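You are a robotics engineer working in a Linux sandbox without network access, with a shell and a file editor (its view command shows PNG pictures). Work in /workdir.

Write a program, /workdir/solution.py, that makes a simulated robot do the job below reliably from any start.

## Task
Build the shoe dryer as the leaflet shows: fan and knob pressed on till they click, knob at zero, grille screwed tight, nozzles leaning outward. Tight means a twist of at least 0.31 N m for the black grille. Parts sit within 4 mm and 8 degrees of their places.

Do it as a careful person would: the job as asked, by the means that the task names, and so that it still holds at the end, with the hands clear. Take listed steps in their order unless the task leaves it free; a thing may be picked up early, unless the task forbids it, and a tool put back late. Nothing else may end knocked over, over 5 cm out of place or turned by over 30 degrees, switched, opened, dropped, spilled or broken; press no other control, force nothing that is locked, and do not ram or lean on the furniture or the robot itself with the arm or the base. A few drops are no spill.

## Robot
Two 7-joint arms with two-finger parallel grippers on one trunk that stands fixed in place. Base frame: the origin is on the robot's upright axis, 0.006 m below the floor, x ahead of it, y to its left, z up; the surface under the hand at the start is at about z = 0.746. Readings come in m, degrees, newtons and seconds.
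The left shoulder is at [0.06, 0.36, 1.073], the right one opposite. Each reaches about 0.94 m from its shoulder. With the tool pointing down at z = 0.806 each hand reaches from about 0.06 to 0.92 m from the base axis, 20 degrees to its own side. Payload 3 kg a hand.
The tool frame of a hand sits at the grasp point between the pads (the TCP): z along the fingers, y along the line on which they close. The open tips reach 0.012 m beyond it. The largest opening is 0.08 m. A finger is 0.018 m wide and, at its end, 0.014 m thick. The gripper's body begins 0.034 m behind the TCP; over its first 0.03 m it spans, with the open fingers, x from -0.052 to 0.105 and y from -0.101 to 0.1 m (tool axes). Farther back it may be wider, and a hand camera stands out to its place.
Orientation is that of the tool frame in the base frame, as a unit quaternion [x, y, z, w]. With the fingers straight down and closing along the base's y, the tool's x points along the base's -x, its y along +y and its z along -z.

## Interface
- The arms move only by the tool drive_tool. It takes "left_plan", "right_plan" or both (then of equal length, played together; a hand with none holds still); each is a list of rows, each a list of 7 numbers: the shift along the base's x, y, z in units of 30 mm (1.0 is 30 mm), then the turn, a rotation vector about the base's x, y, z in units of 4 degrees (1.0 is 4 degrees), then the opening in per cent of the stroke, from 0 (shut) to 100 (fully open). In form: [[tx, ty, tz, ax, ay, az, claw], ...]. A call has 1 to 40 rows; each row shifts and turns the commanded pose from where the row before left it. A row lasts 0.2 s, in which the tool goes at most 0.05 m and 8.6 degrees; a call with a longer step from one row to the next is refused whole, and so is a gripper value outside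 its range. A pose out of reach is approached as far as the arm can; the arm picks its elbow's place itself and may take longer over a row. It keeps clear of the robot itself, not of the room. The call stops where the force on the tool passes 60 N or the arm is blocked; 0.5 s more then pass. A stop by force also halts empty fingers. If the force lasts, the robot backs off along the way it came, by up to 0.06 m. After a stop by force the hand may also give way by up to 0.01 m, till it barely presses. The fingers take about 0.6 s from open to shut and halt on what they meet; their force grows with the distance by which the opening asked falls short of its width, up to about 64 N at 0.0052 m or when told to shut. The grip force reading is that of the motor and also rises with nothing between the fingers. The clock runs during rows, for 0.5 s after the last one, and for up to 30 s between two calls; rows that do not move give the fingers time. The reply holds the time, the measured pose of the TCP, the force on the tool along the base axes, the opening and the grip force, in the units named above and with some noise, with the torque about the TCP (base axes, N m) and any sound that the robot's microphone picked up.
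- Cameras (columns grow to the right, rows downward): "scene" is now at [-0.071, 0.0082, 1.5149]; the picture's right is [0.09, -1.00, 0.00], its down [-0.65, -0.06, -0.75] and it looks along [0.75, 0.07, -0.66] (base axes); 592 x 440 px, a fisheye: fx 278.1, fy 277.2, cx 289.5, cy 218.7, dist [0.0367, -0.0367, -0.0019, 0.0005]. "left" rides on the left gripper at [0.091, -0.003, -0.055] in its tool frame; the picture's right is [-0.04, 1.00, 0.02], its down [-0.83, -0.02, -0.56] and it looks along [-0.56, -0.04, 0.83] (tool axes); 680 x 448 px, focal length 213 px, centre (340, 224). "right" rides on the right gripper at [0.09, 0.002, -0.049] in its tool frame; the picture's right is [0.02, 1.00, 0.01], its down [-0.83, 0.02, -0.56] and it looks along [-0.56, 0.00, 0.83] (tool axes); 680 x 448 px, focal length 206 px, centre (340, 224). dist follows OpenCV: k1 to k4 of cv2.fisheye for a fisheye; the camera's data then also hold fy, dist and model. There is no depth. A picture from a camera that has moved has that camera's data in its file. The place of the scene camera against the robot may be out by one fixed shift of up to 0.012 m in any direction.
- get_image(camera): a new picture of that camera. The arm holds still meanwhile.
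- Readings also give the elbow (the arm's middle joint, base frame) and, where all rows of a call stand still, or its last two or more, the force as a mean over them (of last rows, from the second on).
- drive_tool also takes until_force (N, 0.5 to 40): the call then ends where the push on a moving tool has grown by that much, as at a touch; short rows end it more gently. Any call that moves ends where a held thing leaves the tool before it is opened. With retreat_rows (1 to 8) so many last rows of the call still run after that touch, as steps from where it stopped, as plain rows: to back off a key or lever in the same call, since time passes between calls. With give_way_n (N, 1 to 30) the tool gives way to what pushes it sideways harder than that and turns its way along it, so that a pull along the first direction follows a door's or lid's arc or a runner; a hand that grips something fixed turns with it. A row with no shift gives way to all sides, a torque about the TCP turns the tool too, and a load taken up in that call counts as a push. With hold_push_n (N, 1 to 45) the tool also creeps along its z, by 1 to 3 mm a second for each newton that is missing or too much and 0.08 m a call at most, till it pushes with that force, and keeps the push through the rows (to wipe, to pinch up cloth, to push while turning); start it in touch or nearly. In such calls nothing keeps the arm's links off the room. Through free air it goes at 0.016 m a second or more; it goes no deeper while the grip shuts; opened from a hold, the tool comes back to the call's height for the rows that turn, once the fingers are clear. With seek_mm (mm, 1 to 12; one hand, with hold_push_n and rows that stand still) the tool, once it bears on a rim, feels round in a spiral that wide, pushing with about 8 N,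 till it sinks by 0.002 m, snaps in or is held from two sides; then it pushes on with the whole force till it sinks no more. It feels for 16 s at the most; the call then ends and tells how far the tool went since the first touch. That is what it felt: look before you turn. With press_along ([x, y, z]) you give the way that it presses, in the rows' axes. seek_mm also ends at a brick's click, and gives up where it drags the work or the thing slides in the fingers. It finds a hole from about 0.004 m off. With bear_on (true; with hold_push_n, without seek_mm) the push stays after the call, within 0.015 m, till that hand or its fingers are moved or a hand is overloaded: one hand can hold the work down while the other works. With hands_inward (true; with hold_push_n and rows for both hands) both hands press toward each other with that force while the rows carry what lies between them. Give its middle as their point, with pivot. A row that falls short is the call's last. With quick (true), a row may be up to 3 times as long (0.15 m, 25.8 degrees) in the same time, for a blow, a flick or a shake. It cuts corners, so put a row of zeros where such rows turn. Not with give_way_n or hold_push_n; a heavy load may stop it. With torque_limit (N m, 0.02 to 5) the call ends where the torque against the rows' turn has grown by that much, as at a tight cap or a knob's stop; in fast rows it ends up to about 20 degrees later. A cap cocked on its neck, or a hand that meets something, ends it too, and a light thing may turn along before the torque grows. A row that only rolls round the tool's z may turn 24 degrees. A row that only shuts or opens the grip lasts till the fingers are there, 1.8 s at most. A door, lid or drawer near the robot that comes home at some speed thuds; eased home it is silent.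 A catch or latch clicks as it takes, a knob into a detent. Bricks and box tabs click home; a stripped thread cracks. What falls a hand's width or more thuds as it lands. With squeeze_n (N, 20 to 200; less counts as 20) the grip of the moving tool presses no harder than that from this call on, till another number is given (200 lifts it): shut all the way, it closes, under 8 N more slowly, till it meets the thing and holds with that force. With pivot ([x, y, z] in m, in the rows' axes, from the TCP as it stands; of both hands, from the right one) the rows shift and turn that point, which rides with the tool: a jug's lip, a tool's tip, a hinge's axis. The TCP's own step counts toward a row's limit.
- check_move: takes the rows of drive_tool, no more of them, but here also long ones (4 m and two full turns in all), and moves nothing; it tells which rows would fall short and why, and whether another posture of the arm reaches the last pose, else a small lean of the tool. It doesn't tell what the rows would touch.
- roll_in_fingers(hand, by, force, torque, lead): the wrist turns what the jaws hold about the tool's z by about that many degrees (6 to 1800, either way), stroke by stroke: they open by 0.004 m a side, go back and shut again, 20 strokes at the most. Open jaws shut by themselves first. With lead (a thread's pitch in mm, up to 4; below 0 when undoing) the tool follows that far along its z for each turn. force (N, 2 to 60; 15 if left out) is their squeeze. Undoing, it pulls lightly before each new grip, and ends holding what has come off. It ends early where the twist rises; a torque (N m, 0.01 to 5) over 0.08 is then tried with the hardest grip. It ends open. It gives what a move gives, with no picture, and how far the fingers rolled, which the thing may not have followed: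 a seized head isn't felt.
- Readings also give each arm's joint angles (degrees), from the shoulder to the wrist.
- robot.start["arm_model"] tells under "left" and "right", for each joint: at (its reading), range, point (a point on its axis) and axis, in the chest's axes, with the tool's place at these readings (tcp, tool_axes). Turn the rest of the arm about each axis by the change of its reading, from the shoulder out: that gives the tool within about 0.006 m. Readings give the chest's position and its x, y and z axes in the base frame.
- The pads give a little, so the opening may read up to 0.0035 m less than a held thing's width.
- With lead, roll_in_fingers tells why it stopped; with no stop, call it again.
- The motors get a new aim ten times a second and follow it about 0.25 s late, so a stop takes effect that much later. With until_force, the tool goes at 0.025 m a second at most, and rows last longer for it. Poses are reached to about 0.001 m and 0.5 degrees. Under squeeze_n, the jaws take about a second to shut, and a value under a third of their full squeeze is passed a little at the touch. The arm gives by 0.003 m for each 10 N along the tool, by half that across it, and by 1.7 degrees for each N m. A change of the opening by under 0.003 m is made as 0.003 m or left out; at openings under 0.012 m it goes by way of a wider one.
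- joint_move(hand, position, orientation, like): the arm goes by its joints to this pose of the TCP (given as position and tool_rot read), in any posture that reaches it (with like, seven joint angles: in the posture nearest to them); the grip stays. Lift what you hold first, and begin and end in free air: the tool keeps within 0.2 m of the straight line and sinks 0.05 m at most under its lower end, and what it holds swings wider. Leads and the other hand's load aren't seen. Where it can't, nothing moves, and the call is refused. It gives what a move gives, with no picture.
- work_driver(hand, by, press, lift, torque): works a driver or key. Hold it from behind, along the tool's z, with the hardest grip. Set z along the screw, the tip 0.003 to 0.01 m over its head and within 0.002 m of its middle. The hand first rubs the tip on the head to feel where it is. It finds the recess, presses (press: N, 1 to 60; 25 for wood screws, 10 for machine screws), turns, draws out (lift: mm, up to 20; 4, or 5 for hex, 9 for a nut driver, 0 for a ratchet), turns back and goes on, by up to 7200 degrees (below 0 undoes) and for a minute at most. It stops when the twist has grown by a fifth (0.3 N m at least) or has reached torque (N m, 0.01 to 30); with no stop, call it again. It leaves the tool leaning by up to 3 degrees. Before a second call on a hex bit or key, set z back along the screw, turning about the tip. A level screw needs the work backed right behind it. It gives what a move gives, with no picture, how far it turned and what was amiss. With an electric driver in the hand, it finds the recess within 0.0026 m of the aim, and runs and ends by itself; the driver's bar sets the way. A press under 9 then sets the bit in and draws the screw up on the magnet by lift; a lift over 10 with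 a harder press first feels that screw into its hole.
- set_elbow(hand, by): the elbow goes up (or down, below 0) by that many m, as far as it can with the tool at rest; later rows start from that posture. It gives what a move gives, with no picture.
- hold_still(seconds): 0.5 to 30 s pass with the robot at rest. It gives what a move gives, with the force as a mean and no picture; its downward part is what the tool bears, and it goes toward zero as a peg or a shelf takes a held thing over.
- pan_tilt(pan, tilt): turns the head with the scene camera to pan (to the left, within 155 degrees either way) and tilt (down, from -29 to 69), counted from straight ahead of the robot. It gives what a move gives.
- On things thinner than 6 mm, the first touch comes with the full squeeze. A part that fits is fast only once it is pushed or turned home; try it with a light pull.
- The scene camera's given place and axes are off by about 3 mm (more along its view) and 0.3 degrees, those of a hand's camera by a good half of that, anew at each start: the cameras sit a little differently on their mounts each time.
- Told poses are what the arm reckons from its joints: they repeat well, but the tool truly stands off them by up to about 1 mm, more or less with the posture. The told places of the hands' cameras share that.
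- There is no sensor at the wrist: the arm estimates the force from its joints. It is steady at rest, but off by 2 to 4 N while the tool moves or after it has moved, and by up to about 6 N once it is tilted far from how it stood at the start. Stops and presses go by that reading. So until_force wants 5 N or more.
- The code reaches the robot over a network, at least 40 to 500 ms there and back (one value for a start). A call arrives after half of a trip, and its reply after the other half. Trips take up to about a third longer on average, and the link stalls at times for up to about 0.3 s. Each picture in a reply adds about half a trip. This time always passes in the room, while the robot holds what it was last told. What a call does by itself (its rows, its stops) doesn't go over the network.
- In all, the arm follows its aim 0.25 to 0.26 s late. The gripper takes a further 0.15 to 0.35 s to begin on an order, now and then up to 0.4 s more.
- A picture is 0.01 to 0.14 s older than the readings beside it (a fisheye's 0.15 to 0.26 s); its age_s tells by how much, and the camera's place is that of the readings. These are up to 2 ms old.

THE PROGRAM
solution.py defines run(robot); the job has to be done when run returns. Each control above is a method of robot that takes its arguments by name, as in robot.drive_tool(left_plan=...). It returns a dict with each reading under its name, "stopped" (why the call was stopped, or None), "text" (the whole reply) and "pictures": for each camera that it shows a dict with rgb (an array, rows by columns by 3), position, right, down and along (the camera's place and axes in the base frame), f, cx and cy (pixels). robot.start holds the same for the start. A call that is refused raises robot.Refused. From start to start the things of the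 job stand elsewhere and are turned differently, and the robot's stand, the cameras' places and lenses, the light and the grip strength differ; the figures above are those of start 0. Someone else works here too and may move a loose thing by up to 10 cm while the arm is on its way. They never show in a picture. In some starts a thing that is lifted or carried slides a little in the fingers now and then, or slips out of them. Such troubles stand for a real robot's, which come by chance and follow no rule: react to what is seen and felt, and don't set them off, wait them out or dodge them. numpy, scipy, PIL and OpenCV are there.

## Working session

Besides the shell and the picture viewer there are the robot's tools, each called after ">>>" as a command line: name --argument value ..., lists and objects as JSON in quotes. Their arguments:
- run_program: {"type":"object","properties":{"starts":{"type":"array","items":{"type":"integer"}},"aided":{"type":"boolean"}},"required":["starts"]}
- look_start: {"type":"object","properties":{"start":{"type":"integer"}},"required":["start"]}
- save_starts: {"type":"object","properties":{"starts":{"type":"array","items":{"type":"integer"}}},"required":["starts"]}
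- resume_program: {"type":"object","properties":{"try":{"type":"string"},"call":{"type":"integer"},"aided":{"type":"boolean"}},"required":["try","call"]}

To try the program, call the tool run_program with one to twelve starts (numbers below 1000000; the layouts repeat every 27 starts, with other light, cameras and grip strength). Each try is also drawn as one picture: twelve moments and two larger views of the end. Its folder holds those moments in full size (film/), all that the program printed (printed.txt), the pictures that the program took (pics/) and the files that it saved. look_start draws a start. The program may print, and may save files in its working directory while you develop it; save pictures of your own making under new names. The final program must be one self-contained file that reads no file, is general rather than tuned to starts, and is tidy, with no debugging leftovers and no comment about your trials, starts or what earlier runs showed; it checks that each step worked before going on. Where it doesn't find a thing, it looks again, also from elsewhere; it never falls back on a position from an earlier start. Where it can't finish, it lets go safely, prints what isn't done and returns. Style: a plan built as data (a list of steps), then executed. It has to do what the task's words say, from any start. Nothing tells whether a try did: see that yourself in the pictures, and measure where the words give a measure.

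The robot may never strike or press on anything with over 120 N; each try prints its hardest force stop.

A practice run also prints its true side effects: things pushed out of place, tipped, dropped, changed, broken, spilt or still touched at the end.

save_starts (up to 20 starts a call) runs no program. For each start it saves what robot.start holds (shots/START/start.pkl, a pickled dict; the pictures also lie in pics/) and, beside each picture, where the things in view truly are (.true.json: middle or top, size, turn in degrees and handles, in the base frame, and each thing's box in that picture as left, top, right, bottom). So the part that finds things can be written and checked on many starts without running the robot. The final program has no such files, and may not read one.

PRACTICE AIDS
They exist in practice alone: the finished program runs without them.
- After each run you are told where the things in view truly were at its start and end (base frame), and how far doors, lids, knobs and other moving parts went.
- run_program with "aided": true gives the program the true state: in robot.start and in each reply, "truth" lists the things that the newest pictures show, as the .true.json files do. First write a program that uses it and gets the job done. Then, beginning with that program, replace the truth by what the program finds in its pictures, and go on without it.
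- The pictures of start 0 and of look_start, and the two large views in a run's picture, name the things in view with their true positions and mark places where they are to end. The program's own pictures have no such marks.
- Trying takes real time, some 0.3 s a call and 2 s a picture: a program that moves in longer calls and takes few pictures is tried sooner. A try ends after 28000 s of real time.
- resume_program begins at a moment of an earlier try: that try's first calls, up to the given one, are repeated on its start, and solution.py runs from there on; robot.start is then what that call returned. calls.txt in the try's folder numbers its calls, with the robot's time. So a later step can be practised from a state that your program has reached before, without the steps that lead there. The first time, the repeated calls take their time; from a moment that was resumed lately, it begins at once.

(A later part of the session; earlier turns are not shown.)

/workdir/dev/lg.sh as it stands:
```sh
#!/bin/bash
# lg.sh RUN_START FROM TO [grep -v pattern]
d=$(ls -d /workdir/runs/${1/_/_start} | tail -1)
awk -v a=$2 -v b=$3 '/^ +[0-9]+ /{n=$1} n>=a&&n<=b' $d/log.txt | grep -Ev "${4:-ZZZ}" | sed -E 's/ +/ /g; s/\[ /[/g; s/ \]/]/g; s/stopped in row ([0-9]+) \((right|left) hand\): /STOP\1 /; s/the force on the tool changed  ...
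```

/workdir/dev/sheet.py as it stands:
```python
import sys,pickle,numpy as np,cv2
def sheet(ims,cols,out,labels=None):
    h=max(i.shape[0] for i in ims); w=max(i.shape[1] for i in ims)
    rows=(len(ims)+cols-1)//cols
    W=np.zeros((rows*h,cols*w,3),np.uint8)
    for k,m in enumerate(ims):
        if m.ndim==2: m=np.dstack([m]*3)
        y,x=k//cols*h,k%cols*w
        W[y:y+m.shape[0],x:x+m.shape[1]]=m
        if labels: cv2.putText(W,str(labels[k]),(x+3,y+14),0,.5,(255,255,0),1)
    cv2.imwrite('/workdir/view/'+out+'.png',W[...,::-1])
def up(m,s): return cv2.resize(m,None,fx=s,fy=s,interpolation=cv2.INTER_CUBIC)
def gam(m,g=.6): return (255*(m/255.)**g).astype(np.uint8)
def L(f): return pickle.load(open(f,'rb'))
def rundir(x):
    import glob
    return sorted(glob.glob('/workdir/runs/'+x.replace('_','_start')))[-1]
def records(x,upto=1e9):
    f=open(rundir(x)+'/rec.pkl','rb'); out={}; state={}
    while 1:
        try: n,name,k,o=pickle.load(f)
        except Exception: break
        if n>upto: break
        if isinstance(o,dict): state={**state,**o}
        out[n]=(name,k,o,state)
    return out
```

```bash
cd /workdir; cat src/p3.py
```

```text
# ------------------------------------------------------------------------------------------------------ the arms

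SIDE = {"left": 1, "right": -1}
OTHER = {"left": "right", "right": "left"}
DOWN = turn(y=180)
UPPER_ARM, FOREARM, WRIST = (82.5, 0, 316), (-82.5, 0, 384), (-88, 0, 207)
# Joints 1, 2, 4, 5, 6 and 7, all counted right-handed; joint 3 stays at zero. The limits keep clear of singular postures.
LIMITS = {"left": np.array([(-95, -60, 36, -150, 15, -112), (95, 92, 165, 150, 165, 202)]),
          "right": np.array([(-95, -60, 36, -150, 15, -202), (95, 92, 165, 150, 165, 112)])}
# Boxes in the tool frame: a finger from its pad outward; the body, the camera and the wrist.
FINGER = np.array([((-9, 0, -7), (9, 14, 12)), ((-10, 3, -20), (10, 20, -7)), ((-11, 9, -34), (11, 27, -18))])
BODY = np.array([((-21, -101, -60), (21, 101, -34)), ((-31, -102, -100), (31, 102, -55)),
                 ((-52, -17, -78), (-21, 17, -35)), ((21, -10, -100), (76, 10, -48)), ((76, -22, -85), (106, 22, -39)),
                 ((-46, -46, -260), (46, 46, -100))])
PLATE = np.array([((-45, 60, -180), (45, 120, 40))])  # the forearm's inner side, in the frame of joint 5


def shoulder(hand):
    return np.array([60, 360 * SIDE[hand], 1073])


def parked(hand, home):
    """Where a hand waits while the other one works on a base that stands at home."""
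    return shift(340, SIDE[hand] * (310 + max(0, SIDE[hand] * home[1, 3])), 1090) @ DOWN


def links(hand, joints):
    """The frames of the elbow, the wrist and the tool."""
    q = np.moveaxis(joints, -1, 0)
    elbow = shift(*shoulder(hand)) @ turn(z=q[0]) @ turn(y=q[1]) @ shift(*UPPER_ARM)
    wrist = elbow @ turn(y=q[2]) @ shift(*FOREARM)
    return elbow, wrist, wrist @ turn(z=q[3]) @ turn(y=q[4]) @ shift(*WRIST) @ turn(z=q[5])


def posture(hand, poses):
    """Joint angles that bring the tool to these poses, or as near as may be, and the strain: infinite out of reach."""
    upper, fore, along = norm(UPPER_ARM), norm(FOREARM), poses[..., :3, 2]
    upper_slant, fore_slant = (np.arctan2(link[0], link[2]) for link in (UPPER_ARM, FOREARM))
    low, high = LIMITS[hand]
    flange = poses[..., :3, 3] - WRIST[2] * along - shoulder(hand)
    wrist = flange * 0.87
    for _ in range(12):
        span = norm(wrist, axis=-1)
        bend = np.arccos(np.clip((span ** 2 - upper ** 2 - fore ** 2) / (2 * upper * fore), -1, 0.99))
        swing = np.arctan2(wrist[..., 1], wrist[..., 0])
        lift = np.arccos(wrist[..., 2] / span) - np.arctan2(fore * np.sin(bend), upper + fore * np.cos(bend))
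        pitch = lift + bend - fore_slant
        forearm = np.stack([np.sin(pitch) * np.cos(swing), np.sin(pitch) * np.sin(swing), np.cos(pitch)], -1)
        aside = forearm - (forearm * along).sum(-1, keepdims=True) * along
        miss = flange + WRIST[0] * aside / (norm(aside, axis=-1, keepdims=True) + 1e-9) - wrist
        wrist = wrist + 0.8 * miss
    hinge = np.stack([-np.sin(swing), np.cos(swing), 0 * swing], -1)
    rest = np.stack([np.cross(hinge, forearm), hinge, forearm], -2) @ poses[..., :3, :3]
    joints = np.degrees(np.stack([swing, lift - upper_slant, bend + upper_slant - fore_slant,
                                  np.arctan2(rest[..., 1, 2], rest[..., 0, 2]), np.arccos(np.clip(rest[..., 2, 2], -1, 1)),
                                  np.arctan2(rest[..., 2, 1], -rest[..., 2, 0])], -1))
    middle = (low + high) / 2
    joints = (joints - middle + 180) % 360 - 180 + middle
    room = np.minimum(joints - low, high - joints)
    strain = (ramp(room, 25, 0) ** 2).sum(-1) + 0.002 * abs(joints[..., 5]) + 0.003 * abs(joints[..., 3])
    return joints, np.where((room.min(-1) > 0) & (norm(miss, axis=-1) < 1), strain, np.inf)


def box_points(boxes, spacing):
    points = []
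    for low, high in boxes:
        grid = lattice(*(np.linspace(a, b, int(np.ceil((b - a) / spacing)) + 1) for a, b in zip(low, high)))
        points.append(grid[((grid == low) | (grid == high)).sum(1) > 1])
    return np.concatenate(points)


FINGER_POINTS, BODY_POINTS, PLATE_POINTS = box_points(FINGER, 10), box_points(BODY, 22), box_points(PLATE, 45)


def finger_points(opening):
    one = FINGER_POINTS + np.multiply.outer(opening, (0, 0.5, 0))[..., None, :]
    return np.concatenate([one, one * (1, -1, 1)], -2)


def plate_points(hand, joints):
    return moved(links(hand, joints)[1] @ turn(z=joints[..., 3]), PLATE_POINTS * (1, -SIDE[hand], 1))


def raised(tool, height):
    """The tool so much higher, by the way that leaves alone what is between its open pads."""
    up = (0, 0, 1) - tool[..., :3, 1] * tool[..., 2:3, 1]
    return shift(*(height * up / np.maximum(up[..., 2:], 0.5)).T) @ tool


def gaps_to_gripper(points, opening):
    """How near points in the tool frame come to the fingers and to the rest of the gripper."""
    def gap(boxes, spots):
        return np.min([np.maximum(low - spots, spots - high).max(-1).min(-1) for low, high in boxes], 0)

    folded = points.copy()
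    folded[..., 1] = abs(points[..., 1]) - opening / 2
    return gap(FINGER, folded), gap(BODY, points)


class Terrain:
    """The height of the table and of the things on it, as maps widened by several margins."""
    CORNER, CELL, SIZE = np.array([0, -900]), 2, (700, 1000)

    def __init__(self, things, table, bumps=(), home=np.eye(4)):
        self.home = home
        heights = np.full(self.SIZE, table, np.float32)
        for points in [*(moved(thing.pose, thing.shape.skin) for thing in things), *bumps]:
            np.maximum.at(heights, self.cells(points), points[:, 2])
        self.maps = {margin: cv2.dilate(heights, cv2.getStructuringElement(cv2.MORPH_ELLIPSE, (margin + 1,) * 2))
                     for margin in (2, 6, 12, 24)}
        self.maps[60] = cv2.dilate(self.maps[24], np.ones((31, 31)))

    def cells(self, points):
        return tuple(np.clip(((points[..., k] - self.CORNER[k]) / self.CELL).astype(int), 0, self.SIZE[k] - 1) for k in (0, 1))

    def headroom(self, points, margin):
        return (points[..., 2] - self.maps[margin][self.cells(points)]).min(-1)

    def arm_headroom(self, hand, joints):
        axis = moved(links(hand, joints)[1], -np.linspace(0, FOREARM, 9))
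        return np.minimum(self.headroom(axis, 60) - 65, self.headroom(plate_points(hand, joints), 24))

    def lowest_of_arm(self, hand, pose):
        """Where the forearm has most likely touched something, with the tool at this pose."""
        points = plate_points(hand, posture(hand, pose)[0])[:, None]
        return points[self.headroom(points, 60).argmin()] + (0, 0, 20)

    def has_room(self, hand, joints):
        """Whether the wrist can rise past the other hand and keeps within the table's width, beyond which nothing is known."""
        _, wrist, tool = links(hand, joints)
        points = np.stack([link[..., :3, 3] for link in (wrist, tool @ shift(z=-WRIST[2]))], -2)
        apart = norm(np.maximum(points - parked(OTHER[hand], self.home)[:3, 3] - (0, 0, 70), (-np.inf, -np.inf, 0)), axis=-1)
        return ((abs(moved(inv(self.home), points)[..., 1]) < 640) & (apart > 200)).all(-1)

    def cost(self, hand, poses, openings):
        """How awkward it is for the hand to stand at these poses with open fingers; infinite where it can't."""
        joints, cost = posture(hand, poses)
        for some in np.array_split(np.flatnonzero(cost < np.inf), len(poses) // 2000 + 1):
            if len(some):
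                fingers, body = (np.hstack([moved(poses[some], points), moved(raised(poses[some], 25), points[..., ::3, :])])
                                 for points in (finger_points(openings[some]), BODY_POINTS))
                arm = self.arm_headroom(hand, joints[some])
                free = ((self.headroom(fingers, 2) > 0.5) & (self.headroom(body, 6) > 3) & (arm > 0)
                        & self.has_room(hand, joints[some]))
                tight = (1.5 * ramp(self.headroom(fingers, 6), 2, 0) + 0.5 * ramp(self.headroom(fingers, 12), 2, 0)
                         + ramp(self.headroom(body, 12), 12, 3) + 0.5 * ramp(self.headroom(body, 24), 15, 3)
                         + 2 * ramp(arm, 20, 0))
                cost[some] += np.where(free, tight + 3 * abs(poses[some, 2, 1]), np.inf)
        return cost

    def path(self, hand, start, goal, points):
        """Tool poses along which the joints go evenly, lifted to carry the points of the tool frame over everything."""
        first, last = posture(hand, np.array([start, goal]))[0]
        joints = np.linspace(first, last, int(max(abs(last - first) / (2, 2, 2, 5, 5, 8))) + 2)
        poses = links(hand, joints)[2]
        poses[0], poses[-1] = start, goal
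        height = poses[:, 2, 3]
        lack = np.maximum(25 - self.headroom(moved(poses, points), 24), 10 - self.arm_headroom(hand, joints))
        needed = cv2.dilate(height + np.maximum(lack, 0), np.ones((3, 1)))[:, 0]
        needed = np.minimum(np.maximum.accumulate(needed), np.maximum.accumulate(needed[::-1])[::-1])
        return within_reach(hand, shift(z=needed - height) @ poses)


def within_reach(hand, poses):
    """The poses, drawn in toward the shoulder where the arm is too short."""
    return links(hand, posture(hand, poses)[0])[2]


# ---------------------------------------------------------------------------------------------- grips and routes

def pokes(part):
    """Tool poses, upright and leaning every way, in which the shut fingertips rest on top of the part."""
    skin = moved(part.pose, part.shape.skin)
    crest = skin[np.argmax(skin[:, 2] - 0.25 * norm(skin[:, :2] - part.middle[:2], axis=1))]
    about, lean = lattice(range(0, 360, 15), (-30, -15, 0, 15, 30, 45)).T
    return shift(*crest) @ turn(z=about) @ turn(y=180 + lean) @ shift(9 * np.sign(lean), 0, -12)


class Grips:
    """All the ways to hold a shape: the tool's pose in the shape's frame, the width held and how poor a hold it is."""
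    SLACK = 9

    def __init__(self, shape):
        found = []
        for place, width, beyond, turns, poorness in shape.kind.holds:
            for vector, tilt in product(turns, range(-170, 190, 10 if len(turns) > 2 else 5)):
                pose = shift(*np.multiply(place, shape.scale)) @ turn(*vector) @ turn(y=180 + tilt) @ shift(z=beyond - 12)
                fingers, body = gaps_to_gripper(moved(inv(pose), shape.skin[:1500]), width * shape.scale + 3)
                if fingers > -1 and body > 3:
                    lean = angle(pose[:3, 2], DOWN[:3, 2])
                    found.append((pose, width * shape.scale, poorness, (lean / 40) ** 2 + lean / 20 + max(0, pose[2, 0])))
        self.poses, self.widths, self.poorness, self.askew = map(np.array, zip(*found))
        self.openings = self.widths + self.SLACK
        self.shape, self.clashes = shape, {}

    def costs(self, places, terrain, allowed):
        """The cost of each grip for each hand with the shape at each of these poses, where allowed(hand, tools)."""
        tools = np.asarray(places)[:, None] @ self.poses
        costs = np.full((len(places), 2, len(self.poses)), np.inf)
        for k, hand in enumerate(HANDS):
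            place, grip = np.nonzero(allowed(hand, tools))
            costs[place, k, grip] = terrain.cost(hand, tools[place, grip], self.openings[grip])
        return costs

    def clash(self, taken):
        """For each grip, how much it is in the way of the other hand at the grip taken."""
        if taken not in self.clashes:
            others = inv(self.poses[taken]) @ self.poses
            tips, knuckles = gaps_to_gripper(moved(others, finger_points(self.openings)), self.openings[taken])
            bodies = np.min([knuckles, *gaps_to_gripper(moved(others, BODY_POINTS), self.openings[taken])], 0)
            self.clashes[taken] = np.where((tips > 6) & (bodies > 15), ramp(tips, 20, 6) + 2 * ramp(bodies, 45, 15), np.inf)
        return self.clashes[taken]


def from_above(hand, tools):
    return (tools[..., 2, 2] < -0.25) & (abs(tools[..., 2, 1]) < 0.7)


def from_own_side(hand, tools):
    return (SIDE[hand] * tools[..., 1, 2] < -0.35) & (tools[..., 2, 2] < 0.1) & (tools[..., 0, 2] > -0.3)


@dataclass(frozen=True)
class Move:
    action: str        # pick, set_down, hand_over, insert, draw or drag
    hand: str
    grip: int
    place: np.ndarray  # the part's pose


class Router:
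    """Works back from a part's seats to the cheapest chain of moves that brings a loose part there."""

    def __init__(self, grips, action, seats, terrain):
        self.grips, self.terrain = grips, terrain
        costs = grips.costs(seats, terrain, from_above) + grips.askew + grips.poorness
        self.cost = costs.min(0)
        self.chain = {(h, g): [Move(action, HANDS[h], g, seats[s])] for (h, g), s in np.ndenumerate(costs.argmin(0))}

    def by_table(self, places, costs):
        """Yields the cost and the chain for each grip from which the part can be set down and picked anew."""
        onward = (costs + self.cost).reshape(len(places), -1).min(1)
        total = costs + onward[:, None, None] + 0.3 * self.grips.askew + 4
        for (h, g), p in np.ndenumerate(total.argmin(0)):
            yield h, g, total[p, h, g], [Move("set_down", HANDS[h], g, places[p])]

    def by_air(self, places, costs):
        """Yields the cost and the chain for each grip from which the other hand can take the part."""
        for taker, hand in enumerate(HANDS):
            onward = costs[:, taker] + self.cost[taker]
            for taken in np.argsort(onward.min(0))[:40]:
                total = costs[:, 1 - taker] + onward[:, taken, None] + self.grips.clash(taken) + 5
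                for g in np.flatnonzero(total.min(0) < np.inf):
                    p = total[:, g].argmin()
                    yield 1 - taker, g, total[p, g], [Move("hand_over", hand, taken, places[p]), *self.chain[taker, taken]]

    def extend(self, table, air):
        """Allows one more change of grip, at the given places and costs on the table and in the air."""
        for h, g, cost, chain in [*self.by_table(*table), *self.by_air(*air)]:
            if cost + self.grips.poorness[g] < self.cost[h, g]:
                self.cost[h, g], self.chain[h, g] = cost + self.grips.poorness[g], chain

    def route(self, parts, picks, on_table, in_air):
        """The part to take, of those with the costs picks, and its moves; None where there is no way."""
        stations = None
        for limit in (6, 14, np.inf):
            total = picks + self.cost
            if total.min() < limit:
                p, h, g = np.unravel_index(total.argmin(), total.shape)
                return parts[p], [Move("pick", HANDS[h], g, parts[p].pose), *self.chain[h, g]]
            stations = stations or [(places, self.grips.costs(places, self.terrain, allowed))
                                    for places, allowed in ((on_table, from_above), (in_air, from_own_side))]
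            self.extend(*stations)
        return None
```

```bash
cd /workdir/dev; W=170 ./lg.sh 043_55 620 1000 | grep -v "^ *[0-9]* get_image" | head -150
```

```text
 620 t903 L travel/reach/drive 1 [-0. 0.3 -11.8] -> [832. 507.1 878.5] F [-1.3 0.7 0.4] Tz -0.14 w51.0 E21
 621 img left approach/watch/look
 follow nozzle 0.56 [0.3 0.5 0.1 0. -0. 0.2] err [-0.7 -1.1 1.1] yaw 0 tilt 0.1/0 
 622 t904 L approach/reach/drive 1 [0.2 0.6 -17.1] -> [832.1 508.5 860.7] F [-0.9 -0.3 0.3] Tz 0.03 w51.0 E21
 623 t907 L approach/lower/drive 9 [0. -0.2 -43.6] until_force=6 -> [831.7 508.2 817.] F [-1.3 -0.6 0.2] Tz -0.06 w51.0 E21
 short -0.3
 624 img left approach/watch/look
 follow nozzle 0.62 [0.2 -0.1 -0.2 -0. -0. -0.2] err [-0.5 -1.3 0.9] yaw -0 tilt 0.1/0 
 626 t910 L take_hold/close_on/grip 1 [0. 0. 0.] -> [832. 507.5 817.2] F [-0.8 0.7 -0.1] Tz -0.18 w42.2 E21
 627 img left lifts_alone/watch/look
 held nozzle 0.6 0.61 [0.1 0.3 0.1 -0.1 0. 0.3] err [-0.6 -1.2 0.9] yaw -0 tilt 0.1/0
 628 t912 L lifts_alone/reach/drive 3 [-0. -0.3 17.] -> [831.9 507.4 834.3] F [-0.6 0.1 -0.8] Tz -0.2 w42.2 E22
 630 img left lifts_alone/watch/look
 held nozzle 0.59 0.6 [-0. -0.1 0. 0. -0. 0.] err [-0.7 -1.3 0.8] yaw -0 tilt 0.1/0
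 LOAD 0.9 stays 0.64 nozzle free foot 8.1 [('noz', 21)]
 631 t915 L carry/travel/drive 2 [-0.1 0. 41.7] -> [831.8 507.4 875.8] F [-1.3 0. -2.6] Tz -0.12 w42.2 E21
 632 t917 L carry/travel/drive 11 [-38.7 -270.8 218.9] -> [793. 237.2 1095.5] F [-0.8 -0.4 -0.2] Tz -0.16 w42.2 E4
 633 t920 L carry/travel/drive 10 [-160.3 -235.6 -110.2] -> [633.1 1.6 984.6] F [0.2 -0.6 -0.7] Tz -0.01 w42.2 E37
 634 t921 L travel/reach/drive 1 [-0.1 -0.1 -24.5] -> [632.5 1. 960.7] F [-2. 1. 0.5] Tz 0.09 w42.2 E36
 635 img left insert/watch/look
 held nozzle 0.43 0.69 [-7.7 0.2 3.8 0.2 -7. 0.6] err [-0.6 -0.3 0.4] yaw -1 tilt 7.0/7
 follow base 0.35 [0.2 -1.3 0.1 -0. -0. -0.1] err [-0.5 -0.3 2.3] yaw 0 tilt 0.1/0 
 follow short duct 0.4 [-0. -0.1 0.7 0.3 0. 0.7] err [-0.5 -0.5 0.7] yaw 0 tilt 0.4/0 
 636 t922 L insert/reach/drive 2 [0.2 -2.6 -15.7] -> [633.4 -1. 945.4] F [-1.4 0.7 0.2] Tz -0.08 w42.2 E31
 637 img left insert/watch/look
 held nozzle 0.68 0.7 [-0.1 -0.2 -0. -0. -0. 0.] err [-0.8 0.6 0.4] yaw -1 tilt 0.4/0
 follow base 0.35 [-0.2 -0.8 0. -0. -0. -0.] err [-0.7 -1. 2.3] yaw 0 tilt 0.1/0 
 follow short duct None [0. 0. 0. 0. 0. 0.] err [-0.7 -1.2 0.7] yaw 0 tilt 0.4/0 
 638 t923 L insert/reach/drive 1 [-0.2 -0.7 -0.2] -> [632.4 -2.8 945.4] F [0.6 -0.5 -0.1] Tz -0.15 w42.2 E31
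 639 t924 L insert/reach/drive 1 [0.1 0.2 -0.2] -> [632.2 -2.6 945.] F [0.2 0.2 0.2] Tz -0.15 w42.2 E31
 640 t926 L insert/lower/drive 7 [0.2 0.1 -30.5] until_force=6 -> [632.5 -2.5 920.5] F [-1.3 1.2 -0.4] Tz -0.22 w42.2 E33 STOP7 force
 short 6.3
 641 t927 L release/lift_off/grip 1 [0. 0. 0.] -> [632.5 -2.5 920.4] F [-1.2 1.2 -0.8] Tz -0.23 w52.4 E33
 642 t929 L lift_off/back_out/drive 5 [-0. 0. 59.7] -> [632.7 -2.2 980.2] F [-2.3 0.3 -0.6] Tz -0.13 w52.4 E29
 643 img left gauge/watch/look
 follow base 0.35 [0.1 0.1 0. -0. -0. 0.] err [-0.6 -0.9 2.3] yaw 0 tilt 0.1/0 
 follow nozzle 0.74 [-0.1 -0.1 0.1 0. -0.1 0.5] err [-0.2 0.5 0.7] yaw 1 tilt 0.3/0 
 gauge 0.1
== STEP second low nozzle 0 call 643 t 928.8 cpu 197
 ROUTE nozzle [893. 446.2 795.1] pick left g523 lean48 insert left g523 lean48
 644 t943 L approach/travel/drive 8 [180.3 183.7 63.7] -> [813.3 180.8 1044.3] F [-1.5 0.5 -0.6] Tz -0.09 w31.3 E21
 645 t946 L approach/travel/drive 11 [87.4 318.9 -141.7] -> [900.1 500.6 902.] F [-0.8 1.8 -1.6] Tz -0.12 w31.3 E22
 646 t948 L travel/reach/drive 1 [0.1 -0.1 -24.4] -> [900.1 500.9 877.7] F [-0.5 0.8 0.2] Tz -0.1 w31.3 E20
 647 img left approach/watch/look
 follow nozzle 0.48 [0.5 -0.5 0.3 -0.3 -0. -0.4] err [0.6 -1.1 0.4] yaw 0 tilt 0.6/0 
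 648 t949 L approach/reach/drive 2 [-1.1 -12. -16.7] -> [899. 488.4 860.7] F [-1. 1.5 -0.4] Tz -0.09 w31.3 E23
 649 t952 L approach/lower/drive 12 [-5.9 -31.7 -44.9] until_force=6 -> [894. 457.1 816.6] F [-1.8 0.9 -0.8] Tz -0.22 w31.3 E29
 short 0.6
 650 img left approach/watch/look
 follow nozzle 0.5 [-0.7 0.2 0.3 -0.3 -0.1 0.1] err [-0.2 -0.7 0.7] yaw 1 tilt 0.8/0 
 651 t953 L take_hold/reach/drive 1 [-1. 0.4 0.1] -> [892.7 457.3 816.1] F [-0.5 1.7 -2.1] Tz -0.41 w31.3 E31
 653 t956 L take_hold/close_on/grip 1 [0. 0. 0.] -> [892.6 457.2 815.9] F [-1.5 0.9 -1.7] Tz -0.36 w22.4 E31
 654 img left lifts_alone/watch/look
 held nozzle 0.47 0.52 [0.4 -1. 0.2 0.2 0. -0.3] err [-0.5 -0.4 0.9] yaw 1 tilt 1.1/0
 655 t957 L lifts_alone/reach/drive 3 [0.1 -0. 16.8] -> [892.6 458.1 833.7] F [-0.5 0.8 -5.8] Tz -0.37 w22.4 E33
 657 img left lifts_alone/watch/look
 held nozzle 0.4 0.52 [-0.2 0.1 0.1 0.3 -0. -0.3] err [-1. -0.2 1.3] yaw -0 tilt 1.5/3
 LOAD 3.2 stays 0.17 nozzle STUCK foot 8.7 [('noz', 40)]
 658 t960 L work_off/reach/drive 1 [0. -0.2 -4.2] -> [892.9 457.2 828.5] F [-2.1 0.8 -4.2] Tz -0.01 w22.4 E33
 659 t968 L pick/work_off/drive 40 [-4.4 0.8 -0.2] -> [887.9 458.6 829.3] F [0.1 0. -5.1] Tz -0.28 w22.1 E42
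 660 t970 L pick/work_off/drive 9 [4.3 -0.8 0.3] -> [892.8 457.7 829.] F [-2.1 0.7 -3.9] Tz -0.25 w22.1 E32
 661 t979 L pick/work_off/drive 40 [-4.3 0.6 -0.5] -> [887.9 458.2 829.2] F [-0.5 -1.2 -3.1] Tz -0.14 w21.8 E41
 662 t982 L pick/work_off/drive 9 [4.4 -0.8 0.3] -> [892. 457.7 828.9] F [-1.3 0.5 -5.9] Tz -0.25 w21.8 E33
 663 t990 L pick/work_off/drive 40 [-4.1 0.6 -0.5] -> [888.5 458.7 828.5] F [-0.8 -0.3 -4.5] Tz 0.02 w21.8 E42
 664 t992 L pick/work_off/drive 9 [4.4 -0.8 0.3] -> [892.4 456.6 828.7] F [-1.8 -0.3 -4.6] Tz -0.04 w21.4 E33
 665 t1001 L pick/work_off/drive 40 [-3.9 0.7 -0.3] -> [889. 458.5 828.8] F [-1.3 -0.5 -5.5] Tz 0.01 w21.4 E42
 666 t1003 L pick/work_off/drive 8 [3.9 -0.7 0.3] -> [892.2 457.2 828.5] F [-1.5 -1. -4.8] Tz -0.15 w21.1 E33
 667 t1012 L pick/work_off/drive 40 [-4.3 0.7 -0.3] -> [888.5 457.7 828.9] F [-1.1 0.5 -4.1] Tz -0.3 w21.1 E38
 668 t1014 L pick/work_off/drive 9 [4.3 -0.8 0.3] -> [892.4 456.9 829.] F [-0.8 1.6 -4.3] Tz -0.28 w20.7 E30
 669 t1016 L pick/work_off/drive 5 [0. 0.1 -13.1] until_force=10 -> [893. 457.3 820.3] F [-1.8 -1.6 1.7] Tz -0.03 w20.7 E29
 670 t1017 L work_off/release/bear 1 [-0.1 -0.3 1.] -> [892.9 457.5 820.3] F [-1.8 -1.2 1.7] Tz -0.06 w20.7 E29
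 671 t1017 L work_off/release/bear 1 [-0.1 -0.2 1.] -> [892.5 457. 820.2] F [-0.2 -0.1 0.7] Tz -0.11 w20.7 E29
 672 t1018 L work_off/release/bear 1 [0. -0.1 0.7] -> [892.3 457.1 820.2] F [0. 0.2 1.2] Tz -0.12 w20.7 E29
 673 t1019 L work_off/release/bear 1 [0. -0.1 0.9] -> [892.3 457.1 820.2] F [-0.9 -0.5 -0.6] Tz -0.12 w20.7 E29
 674 t1021 L release/lift_off/grip 1 [0. 0. 0.] -> [892.5 457.1 820.5] F [-1.2 -0.2 -1.8] Tz -0.26 w30.9 E29
 675 t1023 L lift_off/back_out/drive 7 [8. 44. 61.4] -> [899.5 500.1 880.5] F [-2. -0.6 -2.] Tz -0.11 w30.9 E20
!! second low nozzle: the part is not yet off its peg
== STEP second low nozzle 1 call 675 t 1022.9 cpu 208
 676 t1024 L fly/travel/drive 4 [-0. 0. 80.2] -> [900. 500.6 961.4] F [-0.9 0.8 -2.3] Tz -0.13 w30.9 E20
 677 t1026 L fly/travel/drive 3 [-53.2 -28.4 49.8] -> [847. 472.2 1012.2] F [-0.8 0. -1.] Tz -0.04 w30.9 E25
 678 t1027 L fly/travel/drive 4 [-100.9 -29.8 88.8] -> [746. 442.6 1099.4] F [-0.9 0.4 -0.9] Tz -0.05 w30.9 E16
 679 t1029 L fly/travel/drive 4 [-132.7 -24.6 44.8] -> [613.1 418.2 1144.3] F [-0.8 -0.3 -0.2] Tz -0.13 w30.9 E5
 680 t1030 L fly/travel/drive 4 [-143. -13.7 -1.6] -> [470.2 404.2 1142.] F [-1. 0.4 -1.5] Tz -0.09 w30.9 E32
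 681 t1031 L fly/travel/drive 4 [-130.1 0.6 -46.8] -> [340.5 405.1 1095.7] F [0.7 -0.1 1.1] Tz -0.1 w30.9 E62
 682 t1033 L withdraw/park/straighten joint 1 [0 0 0] hand=left position=[0.34, 0.4046364766186931, 1.09] orientation=[0.0, 1.0, 0.0, 6.123233995736766e-17] like=[9.05764
 683 t1035 L fly/travel/drive 4 [127.7 16. 56.7] -> [468.2 420.7 1146.7] F [-0.7 0. -0.8] Tz -0.03 w79.9 E53
 684 t1036 L fly/travel/drive 4 [139.5 20.8 -6.3] -> [607.2 440.8 1140.5] F [-2. 0.3 1.1] Tz -0.04 w79.9 E1
 685 t1038 L fly/travel/drive 4 [123.5 21. -64.5] -> [731. 462.8 1076.5] F [-1.5 0.7 0.2] Tz -0.06 w79.9 E35
 686 t1039 L fly/travel/drive 4 [82.7 15.2 -114.4] -> [813.6 477.9 961.1] F [-1.2 -0.4 0.4] Tz 0.0 w79.9 E25
 687 img left look_around/look_at/look
 688 t1042 L fly/travel/drive 10 [25.3 -11. 47.6] -> [838.8 466.4 1009.6] F [-0.7 0. -2.1] Tz -0.11 w79.9 E54
 689 img left look_around/look_at/look
 690 t1045 L fly/travel/drive 10 [23.3 -62. -27.6] -> [862. 404.4 981.6] F [-0.8 0.4 -0.5] Tz -0.25 w79.9 E69
 691 img left look_around/look_at/look
 search nozzle (array([892. , 442.8, 797.1]), 'err [0. -1.2 1.1] yaw 0 tilt 0.0/0')
 ROUTE nozzle [892. 442.8 797.1] pick left g523 lean48 insert left g523 lean48
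 692 t1054 L approach/travel/drive 6 [15.8 23.2 -57.3] -> [877.9 426.4 923.5] F [-1.8 0.7 -1.8] Tz -0.11 w30.6 E37
 693 t1056 L approach/travel/drive 5 [19.7 68.9 -27.2] -> [897.2 495.1 898.5] F [-1. 0.7 -1.9] Tz -0.07 w30.6 E12
 694 t1056 L travel/reach/drive 1 [0.6 1.2 -18.6] -> [898.2 497.3 878.] F [-0.8 1.4 0.1] Tz -0.29 w30.6 E12
 695 t1057 L travel/reach/drive 1 [-0.4 -1. 1.9] -> [898. 496.3 880.] F [-0.2 1.8 -1.5] Tz -0.46 w30.6 E12
 696 img left approach/watch/look
 follow nozzle 0.47 [0.2 -0.5 -0.4 0.1 -0. 1.1] err [-0. -1.8 0.7] yaw 2 tilt 0.1/0 
 697 t1059 L approach/reach/drive 2 [-2.7 -12.4 -17.4] -> [895.5 484.4 863.] F [-1.5 0.4 -1.9] Tz -0.07 w30.6 E11
 698 t1062 L approach/lower/drive 12 [-4.2 -31.3 -45.2] until_force=6 -> [891.3 453.5 817.9] F [-0.8 0.9 -0.3] Tz -0.15 w30.6 E13
 short 0.5
 699 img left approach/watch/look
 follow nozzle 0.44 [-0.1 0.4 -0.9 0.2 -0.1 -1.2] err [0. -1.6 -0.2] yaw 0 tilt 0.3/0 
 700 t1063 L take_hold/reach/drive 1 [0.2 -0.1 -1.] -> [891.4 453.5 816.9] F [0.1 1. -1.] Tz -0.2 w30.6 E13
 701 t1064 L take_hold/reach/drive 1 [-0. -0.2 -0.1] -> [891.4 453.6 816.8] F [0. 1. -1.9] Tz -0.11 w30.6 E12
 703 t1067 L take_hold/close_on/grip 1 [0. 0. 0.] -> [891.3 453.3 816.6] F [-0.5 0.3 -2.1] Tz -0.04 w22.4 E12
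 704 img left lifts_alone/watch/look
 held nozzle 0.46 0.52 [0.4 -1.2 0.2 0.4 -0. -1.1] err [-0.1 -1. -0.1] yaw 1 tilt 0.8/0
 705 t1068 L lifts_alone/reach/drive 3 [-0. 0.2 17.] -> [892.1 453.8 833.6] F [-1.9 0.3 -5.1] Tz -0.17 w22.4 E13
 707 img left lifts_alone/watch/look
 held nozzle 0.41 0.56 [-3.2 -0.7 2.5 1.4 -5.9 1.6] err [-2.6 -0.8 -0.1] yaw 2 tilt 5.8/3
 LOAD 3.2 stays 0.16 nozzle STUCK foot 8.8 [('noz', 40)]
 708 t1071 L work_off/reach/drive 1 [-0.2 -0.1 -4.] -> [891.6 453.3 829.] F [-1.9 0.1 -3.7] Tz 0.05 w22.4 E13
 709 t1079 L pick/work_off/drive 40 [-4.4 0.7 -0.2] -> [887.3 454.3 829.6] F [-0.6 0.7 -5.2] Tz -0.27 w22.1 E10
 710 t1082 L pick/work_off/drive 9 [4.4 -0.7 0.3] -> [891.2 453.5 829.6] F [-1.7 1. -3.9] Tz -0.23 w22.1 E13
 711 t1091 L pick/work_off/drive 40 [-4.4 0.6 -0.4] -> [886.6 454. 829.2] F [-1.3 -1. -4.6] Tz -0.01 w21.8 E8
 712 t1094 L pick/work_off/drive 9 [4.4 -0.7 0.3] -> [891.4 452.7 828.8] F [-0.2 0. -4.3] Tz -0.13 w21.8 E11
 713 t1102 L pick/work_off/drive 40 [-4.4 0.8 -0.1] -> [887. 453.9 829.7] F [-2.7 0.5 -4.2] Tz 0.01 w21.8 E12
 714 t1104 L pick/work_off/drive 9 [4.4 -0.7 0.3] -> [891.1 452.9 829.] F [-1.5 1. -5.] Tz -0.09 w21.4 E15
 715 t1113 L pick/work_off/drive 40 [-4.3 0.8 -0.3] -> [886.7 454. 829.3] F [-0.9 0.5 -4.6] Tz -0.24 w21.4 E10
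 716 t1116 L pick/work_off/drive 9 [4.4 -0.7 0.3] -> [890.9 452.7 829.3] F [-1.4 -0.3 -5.5] Tz -0.08 w21.1 E13
 717 t1124 L pick/work_off/drive 40 [-4.2 0.8 -0.3] -> [887. 453.6 829.8] F [-1.3 0.9 -4.2] Tz -0.3 w21.1 E9
 718 t1126 L pick/work_off/drive 9 [4.4 -0.7 0.3] -> [891.3 452.7 829.9] F [-2. 0.8 -4.1] Tz -0.2 w20.7 E12
 719 t1128 L pick/work_off/drive 5 [-0. 0.2 -13.2] until_force=10 -> [892.2 453.3 820.9] F [-4. -1.5 3.8] Tz 0.27 w20.7 E11
 720 t1129 L work_off/release/bear 1 [-0.3 -0.2 1.5] -> [892. 453.4 820.8] F [-0.6 -1.2 1.6] Tz 0.27 w20.7 E11
 721 t1130 L work_off/release/bear 1 [-0. -0.2 0.9] -> [891. 453. 821.3] F [-0.4 -0.3 1.8] Tz 0.2 w20.7 E11
 722 t1130 L work_off/release/bear 1 [-0. -0.1 1.] -> [891.1 453. 821.3] F [-1.1 -1.1 0.3] Tz 0.17 w20.7 E11
 723 t1131 L work_off/release/bear 1 [-0.1 -0.2 0.6] -> [891.1 453. 821.3] F [-1.3 -1.2 -0.1] Tz 0.15 w20.7 E11
 724 t1132 L release/lift_off/grip 1 [0. 0. 0.] -> [890.8 452.1 820.7] F [-1.7 -0.5 -0.4] Tz 0.07 w30.9 E11
 725 t1134 L lift_off/back_out/drive 7 [6.1 42.5 61.6] -> [897.6 495.2 882.2] F [-1. 0.4 -1.2] Tz -0.12 w30.9 E12
!! second low nozzle: the part is not yet off its peg
== STEP second low nozzle 2 call 725 t 1134.5 cpu 215
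 726 t1136 L fly/travel/drive 4 [0.4 0. 75.7] -> [897.6 495.2 957.7] F [0.7 -0.4 -2.] Tz -0.21 w30.9 E17
 727 t1138 L fly/travel/drive 3 [-51.1 -26.8 45.8] -> [847.3 468.3 1004.1] F [0.2 0.2 -2.7] Tz -0.24 w30.9 E28
 728 t1139 L fly/travel/drive 4 [-101.2 -29.5 90.7] -> [746. 439. 1094.6] F [0.2 -0.1 -0.6] Tz -0.11 w30.9 E27
 729 t1141 L fly/travel/drive 4 [-132.7 -23.7 46.] -> [613.3 415. 1139.3] F [-1.2 0.6 -0.6] Tz -0.08 w30.9 E8
 730 t1142 L fly/travel/drive 4 [-142.9 -12.4 0.] -> [470.9 403.4 1140.5] F [-0.2 0.6 -0.6] Tz 0.03 w30.9 E50
 731 t1144 L fly/travel/drive 4 [-130.3 1.7 -44.8] -> [340. 405.1 1095.7] F [-2.1 -0.7 -0.9] Tz -0.08 w30.9 E57
 732 t1146 L withdraw/park/straighten joint 1 [0 0 0] hand=left position=[0.34, 0.4046364766186931, 1.09] orientation=[0.0, 1.0, 0.0, 6.123233995736766e-17] like=[9.05764
 733 t1148 L fly/travel/drive 4 [131.6 15.8 61.6] -> [471.4 421. 1151.5] F [-1.5 0.4 0.] Tz -0.16 w79.9 E49
 734 t1149 L fly/travel/drive 4 [154.4 22.1 -5.7] -> [626.8 442.8 1145.8] F [-1.6 -0.4 -0.1] Tz -0.01 w79.9 E5
 735 t1151 L fly/travel/drive 4 [132.4 21.2 -73.3] -> [758.6 463.3 1072.2] F [-0.2 0.4 -0.6] Tz -0.08 w79.9 E31
 736 t1152 L fly/travel/drive 4 [77.1 13. -117.6] -> [835.3 477.4 954.5] F [-0.5 0.7 -1.8] Tz -0.06 w79.9 E17
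 737 img left look_around/look_at/look
 738 t1155 L fly/travel/drive 10 [7.7 -29.4 8.4] -> [842.8 447.7 963.5] F [-0.5 -0.2 -1.1] Tz -0.08 w79.9 E59
 739 img left look_around/look_at/look
```

```bash
cd /workdir/dev; python3 ck.py 043_56 043_57 043_58 043_60 043_61 043_63 043_64 043_65 043_77 043_78 043_79 2>&1 | cut -c1-260; cat tr.py; cat v.py; cat t9.py
```

```text
043_56
043_57
043_58
043_60
043_61
043_63 second short duct d[ 0.1  0.8 -0. ] a0 t180;
043_64
043_65 second long duct d[-1.2 -4.9  0.3] a0 t4; first high nozzle d[ -2.  -14.9  -1.4] a0 t8;
043_77 first long duct d[-1.2  0.3 -0.9] a0 t180;
043_78 second long duct d[-0.4 -1.1 -0.4] a1 t180;
043_79 second long duct d[-0.1  0.4  0.5] a0 t180;
"""tr.py RUN_S NAME FROM TO: true places of things as they change"""
from sheet import *
R=records(sys.argv[1],int(sys.argv[4])); seen=[]
for n,(name,k,o,st) in R.items():
    if n<int(sys.argv[3]) or not isinstance(o,dict) or name!='get_image': continue
    for t in o.get('truth') or []:
        if sys.argv[2] in t['name']:
            c=np.array(t['centre'])*1000; m=[s for s in seen if np.linalg.norm(s[0]-c)<3]
            if m: m[0][3]=n
            else: seen.append([c,t['tilt'],n,n])
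for s in seen: print(s[0].round(),'tilt',s[1],'calls',s[2],s[3])
"""v.py RUN CALL... : contact sheet of pictures; -z crop zoom"""
import sys,glob,cv2,numpy as np
from sheet import *
a=sys.argv[1:]; z='-z' in a; a=[x for x in a if x!='-z']; ims=[]; lab=[]
for x in a:
    if '_' in x: R=records(x); continue
    name,k,o,_=R[int(x)]; m=gam(np.asarray(o['pictures'][k['camera']]['rgb']),.75)
    ims.append(up(m[130:370,200:480],2) if z else m); lab.append(x)
sheet(ims,min(len(ims),3 if z else 2),'a',lab)
from rp import *
x='038_51'
p=[t for t in snap(x,370).scene.loose if t.shape.name=='long duct' and t.top<800][0]
j=snap(x,380); sc=j.scene; p.shape=sc.shapes['long duct']; sc.loose.append(p); part=p; scene=sc
print(sc.leaflet.pose[:3,3],p.foot,p.top,sc.table,p.pose)
terrains = scene.terrain(part, level=part.foot), Terrain(filter(None, [scene.leaflet]), part.foot, home=scene.home)
offsets = np.concatenate([np.zeros((1, 3)), *(circle(length, 0, 16) for length in (30, 50, 70, 100))])
swept = moved(part.pose, part.shape.skin[:300]) + np.multiply.outer((0.25, 0.5, 0.75, 1), offsets[:, None])
hr=terrains[0].headroom(swept, 6).min(0)
costs = [j.grips_of(part.shape).costs(shift(*offsets.T) @ part.pose, t, from_above).min((1, 2)) for t in terrains]
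tools=pokes(p); T=sc.terrain(p)
for o,h,a,b in zip(offsets,hr,*costs):
    if o[0]<-1 and h>-3: print(o,round(h),round(a,1),round(b,1),[round(sum(T.cost(hand, at @ tools, np.zeros(len(tools))) for at in (np.eye(4), shift(*o))).min(),1) for hand in HANDS])
print(j.way_aside(p)[1])
```

```bash
cd /workdir/dev; cat ck.py; ls -d ../*/043* ../043* 2>/dev/null | head -3; D=$(ls -d ../*/043_start65); ls $D; python3 tr.py 043_65 "nozzle" 380 900; python3 tr.py 043_65 "long duct" 300 900
```

```text
"""ck.py RUN_S...: true end errors of an aided run, from the last truth seen of each thing"""
from rp import *
def go(x):
    R=records(x); T=[]
    for n in sorted(R,reverse=True):
        o=R[n][2]
        if isinstance(o,dict) and R[n][0]=='get_image':
            for t in o.get('truth') or []:
                if not any(u['name']==t['name'] and norm(np.subtract(u['centre'],t['centre']))<.03 for u in T): T.append(t)
            if n<max(R)-25: break
    b=[t for t in T if 'base' in t['name']][0]; s=b['size'][0]/.240; B=shift(*np.array(b['centre'])*1000-(0,0,41*s))@turn(z=b['yaw']); out=x
    for st in PLAN:
        sh=Shape(st.kind,s); want=Thing(sh,B@shift(*np.multiply(st.seat,s))@turn(z=st.turns[0]))
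        c=[t for t in T if {'long duct':'long white','short duct':'short black','nozzle':'teal'}.get(st.kind,st.kind) in t['name']]
        if not c: out+=f' [{st.name}?]'; continue
        t=min(c,key=lambda t:norm(np.array(t['centre'])*1000-want.middle)); d=np.array(t['centre'])*1000-want.middle
        a=min(abs((t['yaw']-b['yaw']-q+180)%360-180) for q in st.turns)*(len(st.turns)<3)
        if norm(d)>2.8 or a>4 or t.get('tilt',0)>3: out+=f" {st.name} d{d.round(1)} a{a:.0f} t{t.get('tilt',0):.0f};"
    return out
if __name__=='__main__':
    from multiprocessing import Pool
    for r in Pool(2).imap(go,sys.argv[1:]): print(r,flush=True)
../runs/043_start55
../runs/043_start56
../runs/043_start57
calls.txt
film
film.png
log.txt
pics
printed.txt
rec.pkl
snap0.pkl
snap105.pkl
snap128.pkl
snap184.pkl
snap264.pkl
snap316.pkl
snap379.pkl
snap403.pkl
snap425.pkl
snap456.pkl
snap514.pkl
snap543.pkl
snap566.pkl
snap605.pkl
snap661.pkl
solution.py
[812. 391. 798.] tilt 0 calls 383 443
[741. 339. 799.] tilt 0 calls 383 467
[832. 237. 799.] tilt 0 calls 383 467
[754. 228. 799.] tilt 0 calls 383 467
[701. 278. 752.] tilt 0 calls 397 467
[812. 390. 815.] tilt 0 calls 446 446
[701. -89. 998.] tilt 0 calls 450 450
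[703. -90. 982.] tilt 1 calls 452 452
[703. -90. 957.] tilt 0 calls 456 739
[740. 341. 814.] tilt 4 calls 470 470
[831. 239. 805.] tilt 5 calls 470 598
[753. 230. 805.] tilt 5 calls 470 470
[699. 284. 763.] tilt 5 calls 470 470
[741. 340. 810.] tilt 5 calls 482 498
[832. 240. 801.] tilt 3 calls 482 482
[754. 231. 801.] tilt 3 calls 482 482
[700. 283. 758.] tilt 3 calls 482 482
[741. 342. 827.] tilt 9 calls 485 502
[832. 243. 807.] tilt 8 calls 485 486
[753. 233. 807.] tilt 8 calls 485 598
[699. 289. 769.] tilt 8 calls 485 486
[831. 245. 798.] tilt 0 calls 498 583
[753. 236. 798.] tilt 0 calls 498 583
[699. 286. 752.] tilt 0 calls 498 583
[707.  94. 998.] tilt 1 calls 505 505
[707.  93. 981.] tilt 1 calls 509 509
[707.  94. 957.] tilt 0 calls 514 744
[831. 243. 814.] tilt 5 calls 586 586
[753. 234. 814.] tilt 5 calls 586 586
[700. 280. 763.] tilt 5 calls 586 586
[699. 280. 757.] tilt 2 calls 598 598
[831. 239. 821.] tilt 7 calls 601 602
[753. 232. 825.] tilt 9 calls 601 602
[700. 274. 768.] tilt 7 calls 601 602
[831. 241. 798.] tilt 0 calls 616 632
[752. 234. 803.] tilt 3 calls 616 632
[699. 282. 752.] tilt 0 calls 616 632
[831. 239. 815.] tilt 5 calls 635 635
[753. 232. 820.] tilt 8 calls 635 635
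[700. 275. 764.] tilt 5 calls 635 635
[831. 232. 798.] tilt 0 calls 647 672
[753. 231. 814.] tilt 10 calls 647 647
[699. 273. 752.] tilt 0 calls 647 672
[753. 231. 831.] tilt 10 calls 650 651
[562. -86. 943.] tilt 1 calls 655 655
[562. -86. 926.] tilt 1 calls 657 657
[562. -86. 902.] tilt 0 calls 661 744
[831. 232. 815.] tilt 3 calls 675 675
[700. 270. 763.] tilt 3 calls 675 707
[831. 231. 811.] tilt 3 calls 687 719
[700. 271. 757.] tilt 2 calls 687 703
[831. 230. 828.] tilt 4 calls 690 723
[701. 269. 768.] tilt 4 calls 690 691
[701. 267. 752.] tilt 0 calls 719 739
[566.  97. 941.] tilt 0 calls 728 728
[566.  97. 924.] tilt 0 calls 730 730
[566.  97. 902.] tilt 0 calls 734 744
[ 702. -104.  957.] tilt 8 calls 744 744
```

```bash
cd /workdir/dev; grep -n "== STEP\|!!\|ROUTE" ../*/043_start65/log.txt | cut -c1-200; sed -n 1,75p ../src/p1.py
```

```text
1:== STEP fan 0 call 0 t 0 cpu 0
76:  ROUTE fan [ 592.4 -266.   763. ] pick right g25 lean0 insert right g25 lean0
143:== STEP filter 0 call 105 t 176.1 cpu 86
144:  ROUTE filter [577.7 342.5 758.3] pick left g27 lean0 insert left g27 lean0
180:== STEP grille 0 call 128 t 202.8 cpu 87
181:  ROUTE grille [630.  212.6 765.5] pick left g7 lean0 insert left g7 lean0
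258:== STEP knob 0 call 184 t 310.7 cpu 90
259:  ROUTE knob [671.6 325.4 758.5] pick left g488 lean30 set_down left g488 lean30
291:  ROUTE knob [366.9  10.2 750.8] pick right g126 lean10 insert right g126 lean10
365:== STEP first cartridge 0 call 264 t 428.6 cpu 112
366:  ROUTE cartridge [ 555.7 -365.2  773.5] pick right g310 lean0 insert right g310 lean0
431:== STEP second cartridge 0 call 316 t 502.3 cpu 114
432:  ROUTE cartridge [ 726.9 -405.7  773.7] pick right g73 lean60 set_down right g73 lean60
465:  ROUTE cartridge [336.8  10.5 765.8] pick right g94 lean0 insert right g94 lean0
516:== STEP first long duct 0 call 379 t 587.9 cpu 125
517:  ROUTE long duct [ 786.9 -386.4  815.7] pick right g59 lean0 insert right g59 lean0
554:== STEP second long duct 0 call 403 t 622.5 cpu 128
555:  ROUTE long duct [ 827.5 -209.3  808.2] pick right g59 lean0 insert right g59 lean0
590:== STEP first high nozzle 0 call 425 t 649.4 cpu 129
591:  ROUTE nozzle [812.1 389.8 797.5] pick left g16 lean0 insert left g16 lean0
637:== STEP second high nozzle 0 call 456 t 696.9 cpu 131
638:  ROUTE nozzle [741.5 337.5 798.6] pick left g63 lean0 insert left g63 lean0
717:== STEP first short duct 0 call 514 t 858.5 cpu 133
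718:  ROUTE short duct [ 668.8 -389.3  787.7] pick right g161 lean0 insert right g161 lean0
760:== STEP second short duct 0 call 543 t 901.8 cpu 135
761:  ROUTE short duct [ 722.1 -326.7  787.3] pick right g114 lean0 insert right g114 lean0
797:== STEP first low nozzle 0 call 566 t 933.6 cpu 136
798:  ROUTE nozzle [753.5 227.8 799.5] pick left g94 lean5 insert left g94 lean5
845:!! first low nozzle: the part is not yet off its peg
846:== STEP first low nozzle 1 call 605 t 1040.1 cpu 137
868:  ROUTE nozzle [752.2 233.6 803.4] pick left g94 lean5 insert left g94 lean5
926:== STEP second low nozzle 0 call 661 t 1173.0 cpu 140
927:  ROUTE nozzle [830.4 240.7 798.7] pick left g67 lean20 insert left g67 lean20
1056:!! The shoe dryer is built.
1057:!! time 1432.1 cpu 143
"""Builds the shoe dryer of the leaflet.

Every thing is found by fitting its shape to the pictures of the hand cameras. For each step of PLAN a grip is
chosen that suits both where the part lies and where it goes, if need be by way of the table or the other hand.
Lengths are in mm, angles in degrees, and poses are 4 x 4 matrices in the robot's base frame.
"""
from dataclasses import dataclass
from functools import cached_property, reduce
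from itertools import product

import cv2
import numpy as np
from numpy.linalg import inv, norm
from scipy.spatial import ConvexHull, cKDTree
from scipy.spatial.transform import Rotation


# ------------------------------------------------------------------------------------------------------ the plan

@dataclass(frozen=True)
class Step:
    name: str
    kind: str
    seat: tuple           # the middle of the part's underside on the dryer's base, whose dial is at -y
    depth: float          # how far the part slides in before it sits
    turns: tuple          # the turns on the base that are all as the leaflet shows
    finish: str = "rest"  # rest, click or screw
    onto: str = None      # the step whose part carries this one, where that is not the base


ANY_TURN = tuple(range(0, 360, 15))
PLAN = [
    Step("fan", "fan", (0, 0, 30.4), 10.7, ANY_TURN, "click"),
    Step("filter", "filter", (0, 0, 60), 9.3, ANY_TURN),
    Step("grille", "grille", (0, 0, 61), 8.3, ANY_TURN, "screw"),
    Step("knob", "knob", (0, -83, 60.5), 8.7, (0,), "click"),
    Step("first cartridge", "cartridge", (-86, 0, 26), 34, ANY_TURN),
    Step("second cartridge", "cartridge", (86, 0, 26), 34, ANY_TURN),
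    Step("first long duct", "long duct", (-86, 76, 60), 22, (0, 180)),
    Step("second long duct", "long duct", (86, 76, 60), 22, (0, 180)),
    Step("first high nozzle", "nozzle", (86, 76, 180), 20, (0,), onto="second long duct"),
    Step("second high nozzle", "nozzle", (-86, 76, 180), 20, (180,), onto="first long duct"),
    Step("first short duct", "short duct", (-86, -76, 60), 22, (0, 180)),
    Step("second short duct", "short duct", (86, -76, 60), 22, (0, 180)),
    Step("first low nozzle", "nozzle", (86, -76, 120), 20, (0,), onto="second short duct"),
    Step("second low nozzle", "nozzle", (-86, -76, 120), 20, (180,), onto="first short duct"),
]


class Setback(Exception):
    """Something did not go as planned: the step has to look again and start over."""


# ------------------------------------------------------------------------------------------------------ geometry

RANDOM = np.random.default_rng(0)


def frame(change):
    """Poses from rows of three shifts and a rotation vector."""
    change = np.asarray(change, float)
    pose = np.tile(np.eye(4), change.shape[:-1] + (1, 1))
    turned = Rotation.from_rotvec(change[..., 3:].reshape(-1, 3), degrees=True).as_matrix()
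    pose[..., :3, :3] = turned.reshape(change.shape[:-1] + (3, 3))
    pose[..., :3, 3] = change[..., :3]
    return pose


def shift(x=0, y=0, z=0):
    return frame(np.stack(np.broadcast_arrays(x, y, z, 0, 0, 0), -1))


def turn(x=0, y=0, z=0):
    return frame(np.stack(np.broadcast_arrays(0, 0, 0, x, y, z), -1))
```

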